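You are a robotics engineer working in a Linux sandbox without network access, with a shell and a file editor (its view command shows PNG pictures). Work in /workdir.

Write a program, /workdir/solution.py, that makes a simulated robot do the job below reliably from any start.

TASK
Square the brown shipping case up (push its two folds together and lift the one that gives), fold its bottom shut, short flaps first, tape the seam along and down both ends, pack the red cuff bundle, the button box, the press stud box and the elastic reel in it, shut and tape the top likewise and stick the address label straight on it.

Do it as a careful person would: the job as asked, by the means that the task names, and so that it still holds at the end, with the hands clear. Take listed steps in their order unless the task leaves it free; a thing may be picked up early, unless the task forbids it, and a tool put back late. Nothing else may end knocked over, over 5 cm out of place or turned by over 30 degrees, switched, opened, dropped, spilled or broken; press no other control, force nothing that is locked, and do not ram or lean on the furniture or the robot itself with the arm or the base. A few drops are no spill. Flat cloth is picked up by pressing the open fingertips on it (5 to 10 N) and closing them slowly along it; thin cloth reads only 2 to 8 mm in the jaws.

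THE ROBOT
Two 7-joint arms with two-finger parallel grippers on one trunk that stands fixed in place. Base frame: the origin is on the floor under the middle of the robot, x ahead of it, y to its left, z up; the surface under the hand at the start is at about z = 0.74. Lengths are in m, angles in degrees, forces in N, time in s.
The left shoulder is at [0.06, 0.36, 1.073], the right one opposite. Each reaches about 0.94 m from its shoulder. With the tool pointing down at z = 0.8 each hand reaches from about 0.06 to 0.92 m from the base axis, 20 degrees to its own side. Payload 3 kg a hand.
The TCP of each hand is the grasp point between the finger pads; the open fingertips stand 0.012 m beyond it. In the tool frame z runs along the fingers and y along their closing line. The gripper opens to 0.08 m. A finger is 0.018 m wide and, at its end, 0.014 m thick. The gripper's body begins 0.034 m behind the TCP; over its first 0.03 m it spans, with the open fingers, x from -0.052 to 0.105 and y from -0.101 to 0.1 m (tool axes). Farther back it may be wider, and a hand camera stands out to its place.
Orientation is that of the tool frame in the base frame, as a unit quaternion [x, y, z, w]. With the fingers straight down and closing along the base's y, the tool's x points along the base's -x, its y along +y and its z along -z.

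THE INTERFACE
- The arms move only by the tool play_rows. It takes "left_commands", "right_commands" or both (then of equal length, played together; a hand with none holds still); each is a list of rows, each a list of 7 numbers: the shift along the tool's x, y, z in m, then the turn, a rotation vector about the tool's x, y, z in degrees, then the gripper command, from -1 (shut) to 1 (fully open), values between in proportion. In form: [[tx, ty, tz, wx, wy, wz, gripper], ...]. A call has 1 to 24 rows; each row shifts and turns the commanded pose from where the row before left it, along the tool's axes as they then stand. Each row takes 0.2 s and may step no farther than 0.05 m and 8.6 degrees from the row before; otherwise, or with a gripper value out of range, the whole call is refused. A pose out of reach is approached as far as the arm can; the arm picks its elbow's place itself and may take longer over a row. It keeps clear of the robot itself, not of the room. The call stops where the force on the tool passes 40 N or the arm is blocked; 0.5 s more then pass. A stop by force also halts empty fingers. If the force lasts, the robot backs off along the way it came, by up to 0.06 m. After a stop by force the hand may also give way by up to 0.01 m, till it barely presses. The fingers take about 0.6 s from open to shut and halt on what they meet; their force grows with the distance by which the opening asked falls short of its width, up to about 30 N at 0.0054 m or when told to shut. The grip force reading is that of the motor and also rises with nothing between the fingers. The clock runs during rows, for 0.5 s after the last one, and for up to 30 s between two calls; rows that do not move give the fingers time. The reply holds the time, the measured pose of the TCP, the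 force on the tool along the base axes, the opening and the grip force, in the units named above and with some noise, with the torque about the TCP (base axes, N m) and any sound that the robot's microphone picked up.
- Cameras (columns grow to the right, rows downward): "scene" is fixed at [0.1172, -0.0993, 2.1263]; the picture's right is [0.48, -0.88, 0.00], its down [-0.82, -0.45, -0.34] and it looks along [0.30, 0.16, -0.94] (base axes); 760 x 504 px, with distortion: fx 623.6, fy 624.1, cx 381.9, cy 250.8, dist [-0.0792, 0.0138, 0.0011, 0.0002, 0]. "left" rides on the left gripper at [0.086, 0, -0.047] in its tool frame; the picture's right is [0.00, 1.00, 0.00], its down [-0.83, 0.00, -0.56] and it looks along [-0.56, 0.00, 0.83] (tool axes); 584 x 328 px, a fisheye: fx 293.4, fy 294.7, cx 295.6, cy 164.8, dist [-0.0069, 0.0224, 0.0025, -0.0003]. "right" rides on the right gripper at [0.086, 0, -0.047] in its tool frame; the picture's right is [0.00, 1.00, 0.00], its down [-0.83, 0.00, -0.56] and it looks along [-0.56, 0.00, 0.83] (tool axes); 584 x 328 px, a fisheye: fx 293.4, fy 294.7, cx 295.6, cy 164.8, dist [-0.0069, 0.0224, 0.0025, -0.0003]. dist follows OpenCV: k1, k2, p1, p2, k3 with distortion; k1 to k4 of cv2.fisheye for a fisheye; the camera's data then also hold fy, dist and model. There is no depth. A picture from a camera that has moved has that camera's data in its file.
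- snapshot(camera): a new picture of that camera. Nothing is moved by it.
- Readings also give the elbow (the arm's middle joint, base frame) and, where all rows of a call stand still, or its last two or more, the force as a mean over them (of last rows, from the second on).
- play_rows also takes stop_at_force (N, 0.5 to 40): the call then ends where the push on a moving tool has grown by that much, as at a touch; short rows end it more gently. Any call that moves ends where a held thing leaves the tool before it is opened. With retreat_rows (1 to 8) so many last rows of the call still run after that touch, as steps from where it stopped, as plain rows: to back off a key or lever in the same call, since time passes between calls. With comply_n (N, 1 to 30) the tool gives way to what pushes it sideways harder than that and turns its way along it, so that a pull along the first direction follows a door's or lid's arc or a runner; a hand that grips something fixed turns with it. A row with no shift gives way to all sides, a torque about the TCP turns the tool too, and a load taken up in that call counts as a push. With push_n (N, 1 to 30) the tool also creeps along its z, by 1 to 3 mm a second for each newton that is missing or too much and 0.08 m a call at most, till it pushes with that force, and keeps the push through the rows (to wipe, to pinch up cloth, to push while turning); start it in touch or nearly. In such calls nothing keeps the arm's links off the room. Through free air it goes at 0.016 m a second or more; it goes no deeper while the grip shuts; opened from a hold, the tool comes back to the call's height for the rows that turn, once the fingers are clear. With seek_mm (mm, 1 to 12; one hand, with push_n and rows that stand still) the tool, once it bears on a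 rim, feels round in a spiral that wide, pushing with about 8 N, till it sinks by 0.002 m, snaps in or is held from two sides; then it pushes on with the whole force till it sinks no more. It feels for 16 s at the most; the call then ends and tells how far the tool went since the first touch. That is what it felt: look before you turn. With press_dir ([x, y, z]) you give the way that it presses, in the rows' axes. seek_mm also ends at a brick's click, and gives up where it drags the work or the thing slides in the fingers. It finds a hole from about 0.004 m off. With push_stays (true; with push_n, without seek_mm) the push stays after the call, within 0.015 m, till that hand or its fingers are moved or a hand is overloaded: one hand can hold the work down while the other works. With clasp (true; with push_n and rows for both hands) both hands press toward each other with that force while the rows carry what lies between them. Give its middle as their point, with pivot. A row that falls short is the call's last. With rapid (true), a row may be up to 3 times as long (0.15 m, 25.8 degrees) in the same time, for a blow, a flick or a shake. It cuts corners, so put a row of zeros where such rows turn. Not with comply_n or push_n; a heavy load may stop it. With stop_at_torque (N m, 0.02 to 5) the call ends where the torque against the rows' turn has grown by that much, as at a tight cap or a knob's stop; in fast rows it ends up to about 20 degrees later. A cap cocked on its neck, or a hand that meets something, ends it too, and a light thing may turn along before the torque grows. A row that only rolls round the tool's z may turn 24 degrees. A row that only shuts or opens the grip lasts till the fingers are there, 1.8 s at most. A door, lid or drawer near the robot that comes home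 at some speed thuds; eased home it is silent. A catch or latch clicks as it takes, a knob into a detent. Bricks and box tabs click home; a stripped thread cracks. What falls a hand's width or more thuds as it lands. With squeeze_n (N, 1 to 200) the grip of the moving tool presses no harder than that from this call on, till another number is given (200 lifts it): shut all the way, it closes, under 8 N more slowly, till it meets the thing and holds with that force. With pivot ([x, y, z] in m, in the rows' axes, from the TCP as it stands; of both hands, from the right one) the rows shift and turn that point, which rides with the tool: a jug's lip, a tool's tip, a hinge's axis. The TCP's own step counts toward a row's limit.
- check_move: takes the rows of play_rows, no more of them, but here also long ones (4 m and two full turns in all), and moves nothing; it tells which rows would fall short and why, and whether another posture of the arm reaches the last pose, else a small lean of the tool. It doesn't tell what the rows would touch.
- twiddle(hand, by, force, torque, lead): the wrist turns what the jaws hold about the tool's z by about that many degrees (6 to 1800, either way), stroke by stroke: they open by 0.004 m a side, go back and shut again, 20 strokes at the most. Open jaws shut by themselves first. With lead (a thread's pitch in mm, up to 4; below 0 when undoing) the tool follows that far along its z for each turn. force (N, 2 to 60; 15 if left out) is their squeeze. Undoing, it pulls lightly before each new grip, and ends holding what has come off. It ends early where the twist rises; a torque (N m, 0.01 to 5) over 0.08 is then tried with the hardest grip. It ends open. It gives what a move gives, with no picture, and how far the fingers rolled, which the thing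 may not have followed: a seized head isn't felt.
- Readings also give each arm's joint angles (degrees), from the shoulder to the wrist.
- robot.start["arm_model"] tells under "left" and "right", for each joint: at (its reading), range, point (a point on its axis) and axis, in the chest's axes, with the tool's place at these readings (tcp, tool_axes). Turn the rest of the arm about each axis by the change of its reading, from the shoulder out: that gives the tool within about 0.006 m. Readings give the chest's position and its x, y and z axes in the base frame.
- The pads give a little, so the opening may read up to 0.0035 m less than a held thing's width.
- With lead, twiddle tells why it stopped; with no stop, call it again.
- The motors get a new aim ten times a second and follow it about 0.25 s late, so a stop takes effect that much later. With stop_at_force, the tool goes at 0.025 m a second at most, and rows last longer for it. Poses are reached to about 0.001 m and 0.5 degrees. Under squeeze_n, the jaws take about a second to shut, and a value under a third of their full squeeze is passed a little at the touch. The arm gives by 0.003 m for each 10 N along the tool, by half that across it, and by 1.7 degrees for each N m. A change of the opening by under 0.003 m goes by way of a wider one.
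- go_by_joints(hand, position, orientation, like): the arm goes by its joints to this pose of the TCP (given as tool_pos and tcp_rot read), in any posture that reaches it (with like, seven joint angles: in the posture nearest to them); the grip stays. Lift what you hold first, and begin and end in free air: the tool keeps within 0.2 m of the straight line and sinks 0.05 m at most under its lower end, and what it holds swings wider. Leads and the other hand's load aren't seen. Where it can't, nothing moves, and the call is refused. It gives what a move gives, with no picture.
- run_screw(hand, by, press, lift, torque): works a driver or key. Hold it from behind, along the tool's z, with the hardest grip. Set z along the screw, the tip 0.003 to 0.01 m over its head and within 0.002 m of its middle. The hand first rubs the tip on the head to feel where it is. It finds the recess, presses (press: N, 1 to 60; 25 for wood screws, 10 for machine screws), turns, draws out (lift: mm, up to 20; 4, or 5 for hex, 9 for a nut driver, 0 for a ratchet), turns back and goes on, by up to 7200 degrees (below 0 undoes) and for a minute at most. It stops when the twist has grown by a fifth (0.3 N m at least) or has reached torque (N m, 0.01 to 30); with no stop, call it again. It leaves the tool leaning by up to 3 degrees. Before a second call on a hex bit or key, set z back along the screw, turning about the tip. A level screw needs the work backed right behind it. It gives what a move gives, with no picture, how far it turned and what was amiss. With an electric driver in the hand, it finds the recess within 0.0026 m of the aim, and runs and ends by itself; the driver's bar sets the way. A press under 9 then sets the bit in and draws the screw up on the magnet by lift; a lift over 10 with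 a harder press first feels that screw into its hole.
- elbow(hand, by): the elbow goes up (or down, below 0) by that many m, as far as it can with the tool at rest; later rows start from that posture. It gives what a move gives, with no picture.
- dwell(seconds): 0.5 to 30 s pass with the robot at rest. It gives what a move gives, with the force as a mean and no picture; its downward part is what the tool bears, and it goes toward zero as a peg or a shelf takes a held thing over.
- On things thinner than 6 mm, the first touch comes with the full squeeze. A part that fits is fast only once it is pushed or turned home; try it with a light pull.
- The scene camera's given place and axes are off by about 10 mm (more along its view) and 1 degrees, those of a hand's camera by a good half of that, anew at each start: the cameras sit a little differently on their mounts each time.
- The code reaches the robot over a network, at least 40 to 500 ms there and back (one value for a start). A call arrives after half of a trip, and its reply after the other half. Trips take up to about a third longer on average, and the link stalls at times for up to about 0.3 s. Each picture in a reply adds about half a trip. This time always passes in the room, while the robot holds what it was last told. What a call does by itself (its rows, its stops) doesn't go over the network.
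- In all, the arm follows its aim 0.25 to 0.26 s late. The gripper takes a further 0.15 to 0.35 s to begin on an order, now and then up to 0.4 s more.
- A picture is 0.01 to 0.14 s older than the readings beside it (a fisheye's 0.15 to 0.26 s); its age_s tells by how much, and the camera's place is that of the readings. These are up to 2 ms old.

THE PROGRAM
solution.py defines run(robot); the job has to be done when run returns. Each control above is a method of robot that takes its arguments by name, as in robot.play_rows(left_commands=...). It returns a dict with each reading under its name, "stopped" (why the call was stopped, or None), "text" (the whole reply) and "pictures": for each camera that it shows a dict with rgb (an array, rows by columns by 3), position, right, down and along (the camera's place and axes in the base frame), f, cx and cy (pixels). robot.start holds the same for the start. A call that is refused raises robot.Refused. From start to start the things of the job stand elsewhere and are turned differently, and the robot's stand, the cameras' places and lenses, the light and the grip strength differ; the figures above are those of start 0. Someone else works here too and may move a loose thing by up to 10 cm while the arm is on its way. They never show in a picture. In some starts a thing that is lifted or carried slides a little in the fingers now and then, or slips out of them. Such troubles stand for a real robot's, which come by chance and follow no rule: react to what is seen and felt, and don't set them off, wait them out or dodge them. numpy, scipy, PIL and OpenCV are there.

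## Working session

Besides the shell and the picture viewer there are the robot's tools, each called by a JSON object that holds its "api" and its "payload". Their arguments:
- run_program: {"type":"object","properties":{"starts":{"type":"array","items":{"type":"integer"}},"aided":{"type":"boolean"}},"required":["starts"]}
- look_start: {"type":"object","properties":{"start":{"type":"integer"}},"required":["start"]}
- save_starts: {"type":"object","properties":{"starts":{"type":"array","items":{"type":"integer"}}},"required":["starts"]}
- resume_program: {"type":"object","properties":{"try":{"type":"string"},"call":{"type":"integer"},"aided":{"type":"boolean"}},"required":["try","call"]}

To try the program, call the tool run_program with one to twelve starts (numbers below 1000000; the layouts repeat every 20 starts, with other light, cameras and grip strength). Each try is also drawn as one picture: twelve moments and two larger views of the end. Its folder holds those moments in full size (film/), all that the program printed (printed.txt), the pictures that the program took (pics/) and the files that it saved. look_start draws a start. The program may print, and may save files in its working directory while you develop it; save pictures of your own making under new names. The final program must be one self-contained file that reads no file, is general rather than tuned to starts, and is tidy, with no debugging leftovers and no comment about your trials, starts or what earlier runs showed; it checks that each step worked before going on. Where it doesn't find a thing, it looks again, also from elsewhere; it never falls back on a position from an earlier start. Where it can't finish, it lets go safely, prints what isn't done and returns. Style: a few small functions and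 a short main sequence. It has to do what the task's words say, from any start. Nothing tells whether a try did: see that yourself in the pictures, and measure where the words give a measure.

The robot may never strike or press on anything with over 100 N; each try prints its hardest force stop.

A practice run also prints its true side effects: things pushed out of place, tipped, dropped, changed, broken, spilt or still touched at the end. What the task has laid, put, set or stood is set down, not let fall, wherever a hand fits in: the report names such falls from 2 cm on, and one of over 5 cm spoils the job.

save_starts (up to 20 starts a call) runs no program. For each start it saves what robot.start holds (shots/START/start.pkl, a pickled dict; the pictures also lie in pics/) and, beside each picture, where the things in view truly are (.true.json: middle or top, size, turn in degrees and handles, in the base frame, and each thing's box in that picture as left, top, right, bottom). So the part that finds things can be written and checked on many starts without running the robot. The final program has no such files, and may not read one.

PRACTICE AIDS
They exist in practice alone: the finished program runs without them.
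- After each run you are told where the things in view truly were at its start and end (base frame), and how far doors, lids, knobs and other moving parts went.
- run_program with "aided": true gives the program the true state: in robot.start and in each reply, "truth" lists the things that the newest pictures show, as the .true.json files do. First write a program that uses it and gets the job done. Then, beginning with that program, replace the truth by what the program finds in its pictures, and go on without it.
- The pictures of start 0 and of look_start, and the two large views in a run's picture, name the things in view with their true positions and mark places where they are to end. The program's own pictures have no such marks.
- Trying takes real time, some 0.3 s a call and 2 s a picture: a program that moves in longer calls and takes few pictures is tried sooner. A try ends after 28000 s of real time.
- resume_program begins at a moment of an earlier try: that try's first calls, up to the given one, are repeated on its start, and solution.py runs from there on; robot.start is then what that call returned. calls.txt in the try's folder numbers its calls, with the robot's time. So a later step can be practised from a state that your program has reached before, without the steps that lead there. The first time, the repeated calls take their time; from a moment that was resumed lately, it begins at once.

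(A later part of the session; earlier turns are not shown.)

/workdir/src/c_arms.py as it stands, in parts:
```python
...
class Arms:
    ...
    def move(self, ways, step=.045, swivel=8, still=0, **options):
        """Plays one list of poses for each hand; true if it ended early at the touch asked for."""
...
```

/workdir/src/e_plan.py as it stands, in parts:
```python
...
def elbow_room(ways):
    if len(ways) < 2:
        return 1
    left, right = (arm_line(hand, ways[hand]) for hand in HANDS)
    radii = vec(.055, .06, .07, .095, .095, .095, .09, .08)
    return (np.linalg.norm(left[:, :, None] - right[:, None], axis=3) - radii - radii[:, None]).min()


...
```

```bash
cd /workdir
for s in 40 42 55 47; do echo == $s; cut -c1-230 runs/047_start$s/log.txt | grep -v "refit ship"; done
```

```text
== 40
#0 find the things (call 0, t 0)
#1 open the case (call 15, t 15)
  best of 169: [  0.4725  -0.0077 -85.875 ] 9 cpu 0
  best of 559: [   0.5594   -0.0295 -105.    ] 14 cpu 1
#2 stand the case up (call 47, t 92)
  best of 250: [   0.546    -0.0807 -105.    ] 11 cpu 0
#3 square the case (call 58, t 119)
  REFUSED 71 go_by_joints it found no way there; nothing moved left [0.55 0.03 1.15] [ 15.   5.  20. 100.  -2.  75. -54.] [4.9, 2.4, -0.2, 119.4, 61.4, 78.4, -120.3]
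  case [   0.5488   -0.0718 -104.8125] skew 88 flaps -2 1 moved 7 err [1.286  0.0844] 0.2 |  rw=89.3
#4 move the case (call 76, t 161)
  best of 692: [  0.586   -0.0407 -45.    ] 10 cpu 4
  best of 16: ('right', 180, 180, 0) 14 cpu 0
#5 spread the long flaps (call 84, t 184)
  case [  0.5885  -0.0455 -44.9063] skew 86 flaps 1 1 moved 5 err [ 2.1422 -0.7327] 0.1 |  baw=94.4
#6 fold the short flaps (call 95, t 207)
  case [  0.5837  -0.0477 -44.1562] skew 84 flaps 2 -80 moved 5 err [ 1.3198 -0.4172] 0.8 |  babof=-55.8 fbof=-56.5 rw=86.2
#7 fold the long flaps (call 107, t 263)
  case [  0.5882  -0.0443 -39.8438] skew 84 flaps 99 -59 moved 6 err [2.0504 3.2983] 6.2 |  babof=-55.7 fbof=-56.4 lbof=83.2 rbof=83.9 baw=89.4
#8 tape the seam (call 118, t 310)
  best of 472: [   0.586     0.1193 -165.    ] 2 cpu 2
  case [  0.5879  -0.0424 -39.4688] skew 88 flaps 99 53 moved 2 err [0.6159 0.6286] 0.5 |  fbof=45.4 babof=47.3 rbof=87.3 lbof=87.1 baw=90.7
  case [   0.5885    0.1178 -164.8125] skew 90 flaps 99 44 moved 3 err [-2.5677  1.9923] 0.2 |  fbof=44.1 babof=45.9 lbof=86.5 rbof=86.7 baw=90.2
  refit tape gun tint 1.00 [-0.0001  0.0008  0.    ]
  refit tape gun tint 0.97 [0.002  0.0007 0.    ]
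rips 0 8 3 snaps 0
#9 turn the case over (call 209, t 474)
  best of 382: [ 0.466  -0.0399 15.    ] 10 cpu 1
  case [   0.5874    0.1178 -165.1875] skew 90 flaps 85 135 moved 1 err [-1.6512  1.2124] -0.2 |  babof=90.3 fbof=90.2 rbof=90 lbof=90 baw=90.3
  case [ 0.4638 -0.0434 15.    ] skew 91 flaps 84 133 moved 4 err [-1.7617 -1.9867] 0.0 |  fbof=90.1 babof=90.3 rbof=90 lbof=89.9 baw=90.3
end 236 531.5 grip 0.1 0.0
== 42
#0 find the things (call 0, t 0)
#1 open the case (call 15, t 16)
  best of 104: [  0.436    0.0882 -54.25  ] -11 cpu 0
  best of 416: [   0.5397    0.0444 -105.    ] 8 cpu 1
#2 stand the case up (call 48, t 98)
  best of 250: [   0.51      0.0047 -105.    ] 6 cpu 0
#3 square the case (call 58, t 124)
  REFUSED 71 go_by_joints it found no way there; nothing moved left [0.51 0.11 1.15] [ 25.  -8.   4. 116.   1.  72. -62.] [11.3, -2.8, -16.9, 125.4, 55.7, 85.2, -125.3]
  case [   0.5088   -0.0069 -102.1875] skew 97 flaps 2 -2 moved 14 err [-0.7783  5.3018] -1.2 |  babof=-8.1 lw=98.3
#4 move the case (call 76, t 166)
  best of 692: [ 0.59    0.0047 45.    ] 10 cpu 4
  best of 16: ('right', 180, 180, 180) 15 cpu 0
#5 spread the long flaps (call 84, t 189)
  REFUSED 86 go_by_joints it found no way there; nothing moved left [0.52 0.08 1.15] [ 26.  -5.   6. 112.   0.  73. -14.] [-2.4, -20.6, -4.8, 130.1, -1.6, 70.3, -6.3]
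  case [ 0.5828 -0.0063 44.4375] skew 87 flaps 1 0 moved 13 err [ 1.133  -2.8616] -0.6 |  babof=-8.1 baw=92.1
#6 fold the short flaps (call 96, t 211)
  case [ 0.5759 -0.0006 44.4375] skew 90 flaps -2 -36 moved 9 err [ 2.3461 -0.3747] -0.6 |  babof=-55.9 fbof=-57.9 rw=87.4
#7 fold the long flaps (call 108, t 268)
  case [ 0.5766 -0.0006 31.6875] skew 99 flaps 148 -22 moved 1 err [ 0.3132 -1.5154] -13.3 |  babof=-55.8 fbof=-57.8 lbof=83 rbof=83.6 baw=91.1
#8 tape the seam (call 119, t 314)
  best of 472: [   0.63      0.0847 -180.    ] 10 cpu 2
  case [ 0.5759 -0.0003 29.5312] skew 102 flaps 192 -23 moved 1 err [-0.0927  1.992 ] -12.5 |  babof=-55.9 fbof=-57.9 lbof=83 rbof=86.7 baw=87.6
  case [  0.6409   0.0905 166.5   ] skew 99 flaps 211 31 moved 12 err [-12.159   -9.0575] -13.5 |  fbof=-101.2 babof=-101 lbof=82.9 rbof=83.5 baw=86.3
  refit tape gun tint 1.00 [0.0011 0.0012 0.25  ]
  refit tape gun tint 0.98 [ 0.0006  0.0009 -0.    ]
TROUBLE the case is not under my hand call 166 ['tape:1138', 'run_gun:1163', 'check:21']
end 166 403.6 grip 0.0 0.1
== 55
#0 find the things (call 0, t 0)
#1 open the case (call 15, t 15)
  best of 130: [   0.5239    0.0449 -100.5   ] 16 cpu 0
  best of 533: [   0.5439    0.0449 -100.5   ] 14 cpu 0
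#2 stand the case up (call 35, t 70)
  best of 250: [   0.558     0.0223 -105.    ] 10 cpu 0
#3 square the case (call 46, t 97)
  REFUSED 59 go_by_joints it found no way there; nothing moved left [0.56 0.13 1.15] [ 20.  -2.   5. 109.   0.  73. -65.] [-5.7, 5.1, -1.5, 116.2, 55.9, 87.6, -125.4]
  case [   0.5625    0.033  -105.375 ] skew 88 flaps 3 1 moved 9 err [-0.6109  2.3953] -0.4 |  rw=89.2
#4 move the case (call 64, t 138)
  best of 692: [ 0.598   0.0223 45.    ] 11 cpu 2
  best of 16: ('right', 180, 180, 180) 15 cpu 0
#5 spread the long flaps (call 72, t 160)
  REFUSED 74 go_by_joints it found no way there; nothing moved left [0.52 0.1  1.15] [  2.  -6.  27. 112.   3.  73. -17.] [-2.8, -20.6, -4.4, 130.1, -1.6, 70.3, -6.7]
  case [ 0.598   0.0204 44.25  ] skew 86 flaps 1 2 moved 2 err [ 0.3331 -1.8078] -0.8 |  baw=92.4
#6 fold the short flaps (call 84, t 181)
  case [ 0.5961  0.0248 44.4375] skew 90 flaps -3 -39 moved 5 err [ 1.3791 -0.9146] 0.4 |  babof=-55.8 fbof=-57.2 lw=88.2
#7 fold the long flaps (call 96, t 236)
  case [ 0.5999  0.022  44.8125] skew 90 flaps 108 -58 moved 5 err [ 0.2799 -4.5069] -0.2 |  babof=-55.7 fbof=-57 rbof=83.4 lbof=82.5 baw=90.5
#8 tape the seam (call 107, t 282)
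  best of 472: [   0.638     0.0623 -180.    ] 10 cpu 2
  case [ 0.6021  0.0203 45.4688] skew 90 flaps 108 53 moved 3 err [ 0.5776 -2.325 ] 0.5 |  fbof=45.5 babof=48.3 rbof=87 lbof=86.7 baw=90.3
  case [  0.6417   0.0617 179.7188] skew 90 flaps 108 45 moved 4 err [-4.7515  0.2892] -0.3 |  fbof=44.4 babof=46.8 lbof=86.7 rbof=86.6 baw=90 batf=1.9
  refit tape gun tint 1.00 [ 0.0011 -0.      0.    ]
  refit tape gun tint 0.98 [-0.0006  0.0003 -0.    ]
rips 0 7 1 snaps 0
#9 turn the case over (call 202, t 454)
  best of 382: [ 0.638   0.0626 15.    ] 12 cpu 1
  case [   0.6417    0.0623 -178.5938] skew 90 flaps 82 77 moved 1 err [-3.2567 -0.2326] 0.4 |  fbof=90.3 babof=90.2 lbof=90 rbof=90 baw=90.2
  case [ 0.6386  0.0613 14.25  ] skew 90 flaps 82 78 moved 1 err [ 2.4981 -0.8279] -0.8 |  fbof=90.3 babof=90.1 lbof=90 rbof=90 baw=90.2
end 229 513.3 grip 0.1 0.1
== 47
#0 find the things (call 0, t 0)
#1 open the case (call 15, t 16)
  best of 117: [  0.4632  -0.1588 -77.875 ] -2 cpu 0
  best of 390: [  0.525   -0.2221 -75.    ] 1 cpu 3
#2 stand the case up (call 47, t 96)
  best of 250: [  0.514  -0.245 -75.   ] -5 cpu 2
TROUBLE a pose was out of reach call 52 ['stand_case:1003', 'go:423', 'move:419']
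end 52 113.5 grip 32.1 0.1
```

```bash
cd /workdir; tail -n 6 runs/047_start47/trace.txt | cut -c1-330; echo; sed -n '/^#7/,$p' runs/047_start42/trace.txt | cut -c1-230 | head -20; cat mock_a.txt mock_b.txt | sed 's/| pack [0-9]*//g' | tail -n +1 | cut -c1-330
```

```text
50 107s rise:452<swing:470 r [ 0.602 -0.499  1.11 ] F[0.3 0.2 0. ] T0.05 g0.0499 m62
51 112s by_joints:459<swing:472 r [ 0.412 -0.356  1.109] F[ 0.1 -0.1 -1.1] T0.05 g0.0499 m4
52 114s stand_case:1003 r [ 0.413 -0.359  0.901] F[ 1.7  0.1 -0.4] T0.05 g0.0499 m6 right hand out of reach, approached as far as the arm can: row 6 (row 6: the arm would meet the robot's body; short by 0.034 m and 0.0 degrees)
TROUBLE a pose was out of reach call 52 ['stand_case:1003', 'go:423', 'move:419']
end 52 113.5 grip 32.1 0.1
53 snap scene []   case [0.523, -0.218, 0.742] -75.0 0; baw=160

#7 fold the long flaps (call 108, t 268)
109 269s rise:452<swing:470 l [0.636 0.068 1.11 ] F[ 1.2  0.2 -1.2] T0.05 g0.08 m76 r [ 0.507 -0.068  1.11 ] F[ 0.8  0.3 -0.6] T0.06 g0.0798 m37
110 272s by_joints:459<swing:472 l [0.503 0.074 1.153] F[-0.7 -0.3 -0.5] T0.03 g0.08 m61
111 275s by_joints:459<swing:472 r [ 0.649 -0.074  1.153] F[ 0.3 -0.3  0.1] T0.03 g0.0798 m77
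112 276s spy_look:1331<find_case:827 l [0.503 0.074 1.153] F[-0.6 -0.1  0.3] T0.03 g0.08 m61 r [ 0.649 -0.074  1.154] F[ 0.3 -0.2  0.3] T0.02 g0.0798 m77
113 snap left ['spy_look:1331']   case [0.522, 0.056, 0.866] -135.0 90; babof=-55.8 fbof=-57.8 lbof=83 rbof=83.6 baw=91.1
114 snap right ['spy_look:1331']   case [0.522, 0.056, 0.866] -135.0 90; babof=-55.8 fbof=-57.8 lbof=83 rbof=83.6 baw=91.1
  case [ 0.5766 -0.0006 31.6875] skew 99 flaps 148 -22 moved 1 err [ 0.3132 -1.5154] -13.3 |  babof=-55.8 fbof=-57.8 lbof=83 rbof=83.6 baw=91.1
115 281s fold:1076 l [0.505 0.12  0.979] F[0.  0.3 0. ] T0.06 g0.08 m41 r [ 0.652 -0.119  0.979] F[-0.1  0.1  0.5] T0.05 g0.0798 m70
116 284s fold:1077 l [0.53  0.074 0.989] F[ 1.1 -0.9  0.6] T0.04 g0.08 m50 r [ 0.623 -0.075  0.988] F[-0.4 -0.1  0.4] T0.03 g0.0798 m68
117 289s fold:1078 l [0.554 0.039 0.937] F[-7.4 11.2 14.3] T0.67 g0.08 m41 r [ 0.603 -0.042  0.937] F[  4.9 -13.2   7.7] T0.60 g0.0795 m70
118 310s wait:434<fold:1079 l [0.554 0.04  0.934] F[-7.8 14.7  9.4] T0.76 g0.0799 m41 r [ 0.604 -0.042  0.937] F[  7.  -13.1   6.4] T0.59 g0.0792 m70
119 314s fold:1080 l [0.531 0.072 1.031] F[ 0.4  0.7 -0.7] T0.03 g0.0801 m43 r [ 0.623 -0.073  1.032] F[ 0.4  0.2 -0.7] T0.02 g0.0792 m73
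#8 tape the seam (call 119, t 314)
  best of 472: [   0.63      0.0847 -180.    ] 10 cpu 2
120 317s rise:452<swing:470 l [0.53  0.073 1.11 ] F[0.2 0.4 0.1] T0.04 g0.0801 m50 r [ 0.619 -0.073  1.11 ] F[ 0.2 -0.3 -1.3] T0.03 g0.0792 m80
121 318s by_joints:459<swing:472 l [0.522 0.088 1.154] F[-0.1  0.5  0.8] T0.07 g0.0801 m62
122 320s by_joints:459<swing:472 r [ 0.631 -0.089  1.154] F[-0.7 -0.7  0.1] T0.04 g0.0792 m83
123 321s spy_look:1331<find_case:827 l [0.522 0.088 1.153] F[0.4 1.  0.6] T0.02 g0.0801 m62 r [ 0.631 -0.089  1.154] F[ 0.1 -0.5  0.3] T0.02 g0.0792 m83
124 snap left ['spy_look:1331']   case [0.523, 0.053, 0.866] -138.0 90; babof=-55.9 fbof=-57.9 lbof=83 rbof=86.7 baw=87.6
0 | open_ (0.47,-0.01,-86)9 (0.55,-0.03,-105)14 | stand (0.55,-0.08,-105)11 | make_ (0.59,-0.04,-45)10 r14 | tape (0.63,0.00,-180)5 | turn_ (0.55,-0.08,0)11 | make_ (0.55,0.04,45)5 r14     | tape (0.59,0.08,-165)9 | label (0.59,0.08,15)16 t 1017 calls 399
2 | open_ (0.43,0.09,-54)-10 (0.47,0.13,-54)6 | stand (0.47,0.00,-105)4 | make_ (0.59,0.04,45)10 r15 | sprea ARMS-77:spread | tape (0.59,0.16,-165)10 | turn_ (0.47,0.04,0)10 | make_ (0.59,0.08,60)2 r14     [r-99 find_case] CRASH Trouble('a pose is out of reach') t 734 calls 274
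4 | open_ (0.56,-0.03,-106)6 (0.56,-0.03,-106)6 | stand (0.55,-0.14,-105)11 | make_ (0.59,-0.06,-45)10 r14 | tape (0.63,0.06,-180)8 | turn_ (0.47,-0.10,0)10 | make_ (0.55,-0.02,45)1 r14     | tape (0.59,0.10,-165)9 | label (0.59,0.10,15)16 t 1000 calls 391
6 | open_ (0.46,0.04,-92)9 (0.54,0.04,-92)14 | stand (0.55,0.03,-105)12 | make_ (0.59,0.03,45)11 r15 | sprea ARMS-77:spread | tape (0.63,0.07,-180)10 | turn_ (0.59,0.07,-15)11 | make_ (0.59,0.07,45)11 r14     | tape (0.59,0.11,-150)11 | label (0.59,0.11,30)16 t 1017 calls 400
8 | open_ (0.52,0.10,-64)9 (0.52,0.12,-64)14 | stand (0.52,0.07,-90)10 | make_ (0.60,0.07,45)10 r14 | sprea ARMS-76:spread | tape (0.64,0.07,-165)11 | turn_ (0.60,0.07,15)12 | make_ (0.60,0.07,45)3 r15     | tape (0.60,0.07,-180)11 | label (0.60,0.07,15)12 t 1030 calls 408
10 | open_ (0.41,-0.03,-67)10 (0.53,-0.03,-105)4 | stand (0.57,-0.01,-105)3 | make_ (0.53,0.03,45)4 r15 | sprea ARMS-77:spread | tape (0.57,0.07,-150)3 | turn_ (0.45,-0.09,15)10 | make_ (0.53,-0.01,45)0 r15     | tape (0.53,0.03,-150)5 | label (0.53,0.03,30)16 t 1021 calls 401
12 | open_ (0.54,0.05,-53)-9 (0.54,0.07,-75)14 | stand (0.56,0.06,-90)11 | make_ (0.60,0.06,45)11 r14 | sprea ARMS-77:spread | tape (0.60,0.14,-165)11 | turn_ (0.56,0.06,15)11 | make_ (0.60,0.10,45)11 r15     | tape (0.60,0.10,-165)11 | label (0.60,0.10,15)16 t 1015 calls 400
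14 | open_ (0.43,0.05,-50)2 (0.51,0.07,-75)14 | stand (0.58,0.05,-105)11 | make_ (0.58,0.05,45)11 r15 | sprea ARMS-77:spread | tape (0.62,0.13,-165)10 | turn_ (0.54,0.01,15)11 | make_ (0.54,0.05,45)6 r15     | tape (0.58,0.13,-165)10 | label (0.58,0.13,15)16 t 1018 calls 400
16 | open_ (0.52,0.17,-93)4 (0.54,0.11,-93)14 | stand (0.59,0.05,-90)11 | make_ (0.59,0.05,45)11 r14 | sprea ARMS-77:spread | tape (0.59,0.17,-165)10 | turn_ (0.55,0.05,15)11 | make_ (0.55,0.05,45)8 r15     | tape (0.55,0.17,-150)10 | label (0.55,0.17,30)16 t 1000 calls 392
18 | open_ (0.47,-0.09,-73)1 (0.57,-0.09,-90)4 | stand (0.56,-0.24,-90)2 | make_ (0.60,-0.12,-45)9 r14 | tape (0.68,-0.04,-180)5 | turn_ (0.52,-0.08,15)10 | make_ (0.56,-0.04,-30)2 r14     | tape (0.68,-0.04,-180)10 | label (0.56,-0.08,15)10 t 1038 calls 408
1 | open_ (0.53,0.00,-76)-4 (0.61,-0.06,-105)13 | stand (0.59,-0.12,-105)11 | make_ (0.59,-0.08,-45)10 r14 | tape (0.63,0.04,-180)9 | turn_ (0.59,-0.08,-30)10 | make_ (0.55,-0.08,-60)3 r15     | tape (0.63,0.04,-180)9 | label (0.59,0.04,15)11 t 1022 calls 400
3 | open_ (0.59,-0.01,-72)-1 (0.61,-0.05,-90)14 | stand (0.60,-0.08,-105)11 | make_ (0.60,-0.08,-45)11 r14 | tape (0.64,0.04,-180)10 | turn_ (0.56,-0.04,15)11 | make_ (0.56,0.00,45)6 r15     | tape (0.64,0.04,-165)10 | label (0.64,0.04,30)12 t 1039 calls 408
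5 | open_ (0.46,-0.06,-94)-5 (0.54,-0.04,-94)6 | stand (0.50,-0.14,-105)4 | make_ (0.54,-0.06,-45)3 r14 | tape (0.54,0.06,-150)-1 | turn_ (0.54,-0.06,-15)10 | make_ (0.54,-0.06,-30)-1 r16     | tape (0.54,0.06,-150)2 | label (0.54,0.02,15)11 t 1017 calls 400
7 | open_ (0.46,-0.16,-78)-2 (0.52,-0.22,-75)1 | stand (0.51,-0.25,-75)-4 [r-0 stand_case] | squar [l1 square_case] ARMS-46:square | make_ (0.59,-0.17,-45)5 r15 | tape (0.63,-0.09,-165)1 | turn_ (0.51,-0.29,0)9 | make_ (0.55,-0.17,-45)-1 r14     | tape (0.63,-0.09,-165)4 | label (0.51,-0.17,15)10 t 1038 calls 408
9 | open_ (0.47,0.11,-87)7 (0.53,0.11,-87)14 | stand (0.55,0.10,-90)12 | make_ (0.59,0.06,45)10 r14 | sprea ARMS-77:spread | tape (0.63,0.10,-165)11 | turn_ (0.59,0.10,-15)11 | make_ (0.51,0.06,30)3 r14     | tape (0.55,0.18,-150)11 | label (0.55,0.18,30)16 t 1017 calls 400
11 | open_ (0.57,-0.06,-104)0 (0.61,-0.08,-104)14 | stand (0.63,-0.08,-105)12 | make_ (0.63,-0.08,-45)11 r14 | tape (0.63,-0.00,-180)5 | turn_ (0.63,-0.08,-15)11 | make_ (0.55,-0.04,-30)4 r16     | tape (0.63,0.04,-165)10 | label (0.63,0.04,30)12 t 1021 calls 401
13 | open_ (0.60,-0.00,-72)-7 (0.56,-0.04,-105)10 | stand (0.61,-0.14,-105)10 | make_ (0.61,-0.02,60)-8 r16 | sprea ARMS-77:spread | tape (0.69,0.02,-180)10 | turn_ (0.61,-0.10,-15)7 | make_ (0.65,-0.06,-45)-0 r15     | tape (0.69,-0.06,-180)10 | label (0.65,-0.02,30)11 t 1024 calls 401
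15 | open_ (0.52,0.04,-101)16 (0.54,0.04,-101)14 | stand (0.55,0.02,-105)12 | make_ (0.59,0.02,45)11 r15 | sprea ARMS-77:spread | tape (0.63,0.10,-165)10 | turn_ (0.63,0.06,15)12 | make_ (0.59,0.10,45)10 r15     | tape (0.59,0.10,-150)11 | label (0.59,0.10,30)16 t 997 calls 392
17 | open_ (0.39,0.06,-88)-3 (0.51,-0.02,-90)2 | stand (0.53,-0.02,-90)1 | make_ (0.57,0.02,45)9 r14 | sprea ARMS-77:spread | tape (0.53,0.18,-150)9 | turn_ (0.53,0.06,-15)10 | make_ (0.49,0.06,30)2 r14     | tape (0.53,0.18,-150)11 | label (0.53,0.18,30)16 t 1018 calls 400
19 | open_ (0.64,-0.02,-87)9 (0.64,-0.02,-87)16 | stand (0.61,-0.06,-105)11 | make_ (0.61,-0.02,60)-8 r16 | sprea ARMS-77:spread | tape (0.65,0.06,-165)10 | turn_ (0.61,-0.02,15)11 | make_ (0.65,0.02,45)11 r15     | tape (0.65,0.02,-180)11 | label (0.65,0.02,30)11 t 1033 calls 408
```

```bash
cd /workdir; sed -n '/^#8/,/^#9/p' runs/047_start55/trace.txt | grep -v -e snap.[lr] -e refit | sed 's/run_gun/rg/g; s/<tape:[0-9]*//; s/stopped in row.*asked.*/STOP/' | cut -c1-175 | tail -n +24
```

```text
132 321s spy_look:1331<confirm:811 r [ 0.573 -0.401  0.832] F[ 1.1  0.3 -0.6] T0.03 g0.0521 m36
134 323s tape:1131 r [ 0.573 -0.4    0.777] F[-0.1  1.1  0. ] T0.07 g0.0521 m38
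135 324s tape:1132 r [ 0.573 -0.399  0.756] F[-0.9 -0.5  3.2] T0.11 g0.0521 m39
136 327s jaws:430 r [ 0.572 -0.4    0.756] F[ 0.  -0.5  4.9] T0.02 g0.0221 m39
137 329s tape:1135 r [ 0.572 -0.401  0.785] F[ 0.2  0.1 -3.8] T0.31 g0.0221 m37
138 332s tape:1136 r [ 0.571 -0.399  1.201] F[ 0.7  0.1 -5.3] T0.28 g0.0221 m59
139 338s tape:1137 r [0.741 0.056 1.204] F[ 0.3 -0.2 -4. ] T0.25 g0.0219 m65
140 340s tape:1137 r [0.74  0.077 1.055] F[-0.6 -0.3 -4.2] T0.17 g0.0219 m55
141 342s by_joints:459<swing:472 l [0.571 0.062 1.11 ] F[-0.4  0.3  0.7] T0.04 g0.0794 m50
142 343s rg:1161 l [0.57  0.06  1.015] F[-0.1 -0.4  1.2] T0.01 g0.0794 m45
143 346s rg:1162 l [0.572 0.061 0.937] F[ 0.4  0.3 10.6] T0.03 g0.0787 m44
144 347s wait:434<press:441 l [0.572 0.061 0.937] F[-0.3  0.1 10.2] T0.03 g0.0787 m44 r [0.74  0.076 1.055] F[-0.1 -0.8 -4.6] T0.18 g0.0219 m55
145 348s press:445<rg:1163 l [0.572 0.06  0.935] F[ 1.5 -0.1 12.3] T0.05 g0.0787 m44
146 350s press:445<rg:1163 l [0.572 0.061 0.933] F[ 1.   0.3 14.3] T0.13 g0.0783 m44
147 351s press:445<rg:1163 l [0.572 0.06  0.933] F[-2.7  1.  19.8] T0.20 g0.0784 m44
148 353s press:445<rg:1163 l [0.572 0.059 0.933] F[-0.4  0.9 23.5] T0.24 g0.0784 m44
149 354s roll:1155<rg:1166 r [0.722 0.075 1.056] F[ 1.1 -0.4 -4.3] T0.10 g0.0219 m58
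150 356s wait:434<press:441 l [0.572 0.059 0.933] F[-1.7  0.4 24.1] T0.20 g0.0784 m44 r [0.722 0.075 1.055] F[ 2.1 -0.2 -4.4] T0.13 g0.0219 m58
151 357s press:445<rg:1167 r [0.721 0.075 1.055] F[ 3.3  0.  -3.5] T0.33 g0.022 m58
152 358s press:445<rg:1167 r [0.719 0.074 1.055] F[ 6.2  1.4 -3.6] T0.57 g0.022 m59
153 360s press:445<rg:1167 r [0.718 0.074 1.056] F[ 6.   0.5 -3.4] T0.67 g0.022 m59
154 361s press:445<rg:1167 r [0.718 0.074 1.056] F[ 6.3  0.6 -3.3] T0.69 g0.022 m59
155 363s press:445<rg:1167 r [0.716 0.074 1.056] F[ 5.9  0.4 -3.3] T0.73 g0.022 m59
156 364s press:445<rg:1167 r [0.715 0.074 1.056] F[ 6.5  0.4 -2.4] T0.75 g0.0221 m60
157 366s press:445<rg:1167 r [0.715 0.074 1.056] F[ 5.4  0.2 -2.6] T0.75 g0.0221 m60
158 367s press:445<rg:1167 r [0.714 0.074 1.056] F[ 6.7  0.  -3.7] T0.74 g0.0221 m60
159 368s press:445<rg:1167 r [0.714 0.074 1.056] F[ 6.2  1.2 -4.2] T0.78 g0.0221 m60
160 370s press:445<rg:1167 r [0.713 0.074 1.056] F[ 6.7 -0.2 -3.8] T0.79 g0.0224 m60
161 371s roll:1155<rg:1170 r [0.711 0.074 1.056] F[ 4.8 -1.1 -3. ] T0.49 g0.0228 m60
162 372s roll:1155<rg:1170 r [0.71  0.075 1.057] F[ 3.6 -0.1 -2.5] T0.36 g0.0229 m60
163 374s roll:1155<rg:1170 r [0.709 0.073 1.056] F[ 3.2 -0.1 -2. ] T0.32 g0.0231 m61
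164 377s roll:1155<rg:1171 r [0.719 0.074 1.105] F[-0.2  0.2 -3.7] T0.23 g0.0219 m63
165 379s roll:1155<rg:1173 r [0.729 0.075 1.125] F[ 0.8 -0.3 -4.3] T0.18 g0.0219 m62
166 380s wait:434<press:441 l [0.572 0.059 0.933] F[-0.5 -0.3 23.4] T0.18 g0.0789 m44 r [0.73  0.076 1.125] F[ 0.2  0.4 -4.6] T0.16 g0.0219 m62
167 382s press:445<rg:1174 r [0.729 0.075 1.123] F[2.7 0.7 0.3] T0.22 g0.0219 m62 heard: rip
168 383s press:445<rg:1174 r [0.73  0.075 1.121] F[ 2.8 -0.3 -1.7] T0.54 g0.0219 m61
169 385s press:445<rg:1174 r [0.73  0.075 1.119] F[ 3.2  0.9 -0.6] T0.66 g0.0219 m61
170 386s press:445<rg:1174 r [0.731 0.075 1.119] F[3.3 0.1 2.1] T0.60 g0.0219 m61
171 388s press:445<rg:1174 r [0.731 0.075 1.117] F[4.4 0.2 3.2] T0.71 g0.0221 m61
172 391s roll:1155<rg:1175 r [0.662 0.076 1.119] F[0.9 0.2 5.6] T0.53 g0.025 m72 heard: rip
173 392s rg:1177 l [0.572 0.062 0.95 ] F[ 0.6  0.6 -0.5] T0.08 g0.0793 m44
174 396s rg:1178 l [0.642 0.13  0.944] F[-0.3  0.4  0.2] T0.02 g0.0793 m60
175 397s rg:1179 l [0.643 0.129 0.934] F[ 0.2 -0.2  0.6] T0.07 g0.0794 m60
176 399s wait:434<press:441 l [0.643 0.129 0.934] F[ 0.3 -1.1  0.8] T0.02 g0.0794 m60 r [0.662 0.076 1.119] F[0.7 0.4 6.1] T0.44 g0.0251 m72
177 400s press:445<rg:1180 l [0.643 0.129 0.934] F[ 0.3 -0.1  4.6] T0.08 g0.0796 m60
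178 402s press:445<rg:1180 l [0.643 0.129 0.934] F[-2.4  0.5  8.7] T0.10 g0.0796 m60
179 403s press:445<rg:1180 l [0.643 0.129 0.934] F[-0.1 -1.1 13.7] T0.19 g0.0796 m60
180 404s press:445<rg:1180 l [0.643 0.129 0.934] F[ 0.   1.2 18. ] T0.25 g0.0796 m60
181 410s roll:1155<rg:1181 r [0.543 0.075 1.118] F[2.3 0.3 8.2] T0.76 g0.0251 m53 heard: rip, rip, rip, rip
182 412s roll:1155<rg:1181 r [0.513 0.075 1.119] F[ 1.5 -0.9  7.3] T0.62 g0.0251 m48 heard: rip
183 417s roll:1155<rg:1184 r [0.36  0.077 1.033] F[-2.6  0.5  3. ] T0.70 g0.0223 m23 heard: rip
184 420s roll:1155<rg:1184 r [0.332 0.077 0.979] F[-7.8  0.   4.2] T0.72 g0.0226 m20
185 421s wait:434<press:441 l [0.643 0.129 0.934] F[-0.7 -0.9 19.5] T0.30 g0.0796 m60 r [0.332 0.077 0.979] F[-7.6 -0.3  3.8] T0.75 g0.0226 m20
186 422s press:445<rg:1185 r [0.333 0.077 0.979] F[-10.7  -0.3   3.9] T0.48 g0.0226 m21
187 424s press:445<rg:1185 r [0.334 0.078 0.978] F[-12.   -0.7   5.4] T0.64 g0.0226 m21
188 425s press:445<rg:1185 r [0.335 0.078 0.978] F[-13.   -0.4   6.2] T0.64 g0.0226 m21
189 428s roll:1155<rg:1186 r [0.342 0.076 0.934] F[ 0.  -0.3  3.1] T1.13 g0.0282 m24
190 431s roll:1155<rg:1189 r [0.389 0.076 1.011] F[0.5 0.5 3. ] T0.99 g0.0301 m27 heard: rip
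191 432s roll:1155<rg:1192 r [0.402 0.077 1.023] F[-1.4  0.3  7.1] T1.36 g0.0304 m29 heard: rip
192 433s roll:1155<rg:1192 r [0.413 0.076 1.03 ] F[-0.9  0.2  7.9] T1.51 g0.031 m31
193 434s roll:1155<rg:1192 r [0.423 0.076 1.038] F[-0.5  0.4  7.1] T1.57 g0.0316 m32
194 435s roll:1155<rg:1192 r [0.432 0.076 1.043] F[-1.9  0.6 10.1] T1.76 g0.0318 m34 heard: rip
195 436s roll:1155<rg:1193 r [0.393 0.076 1.033] F[0.1 0.3 4.8] T1.19 g0.032 m28 heard: rip
196 438s rg:1194 r [0.446 0.078 1.203] F[ 1.   0.  -3.5] T0.19 g0.0218 m41 heard: rip
rips 0 7 1 snaps 0
197 440s rise:452 l [0.641 0.131 1.111] F[ 0.2  0.4 -0.7] T0.07 g0.0798 m66
198 446s tape:1142 r [ 0.568 -0.402  1.136] F[ 0.  -0.2 -4.4] T0.30 g0.0218 m50 heard: snap
199 449s tape:1142 r [ 0.568 -0.397  0.776] F[ 0.1 -0.1 -4. ] T0.29 g0.0218 m37
200 450s tape:1143 r [ 0.568 -0.4    0.768] F[ 0.5 -0.3 -3. ] T0.13 g0.0218 m37 STOP
201 452s jaws:430 r [ 0.568 -0.4    0.768] F[ 0.5  0.1 -0.4] T0.02 g0.0519 m37
202 454s tape:1145 r [ 0.569 -0.401  0.865] F[ 0.5  0.5 -0.5] T0.04 g0.0519 m35
#9 turn the case over (call 202, t 454)
```

```bash
cd /workdir; ls runs/047_start55/pics | tail -n 12 | tr '\n' ' '; ls runs/047_start55/film
```

```text
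162_right.json 162_right.png 243_left.json 243_left.png 244_right.json 244_right.png 256_left.json 256_left.png 257_right.json 257_right.png 268_scene.json 268_scene.png 00_0s.png
01_39s.png
02_63s.png
03_88s.png
04_119s.png
05_145s.png
06_188s.png
07_245s.png
08_314s.png
09_391s.png
10_457s.png
11_514s.png
```

```bash
cd /workdir; wc -l src/*.py; ls runs | tail -20
```

```text
   88 src/a_geo.py
  227 src/b_see.py
  190 src/c_arms.py
  193 src/d_ways.py
   62 src/e_plan.py
  155 src/f_bench.py
  365 src/g_job.py
   93 src/z_dev.py
 1373 total
043_start41
043_start42
043_start43
043_start46
043_start55
044_start40
044_start42
044_start43
044_start55
045_start40
045_start42
045_start43
045_start47
045_start53
045_start55
046_start47
047_start40
047_start42
047_start47
047_start55
```

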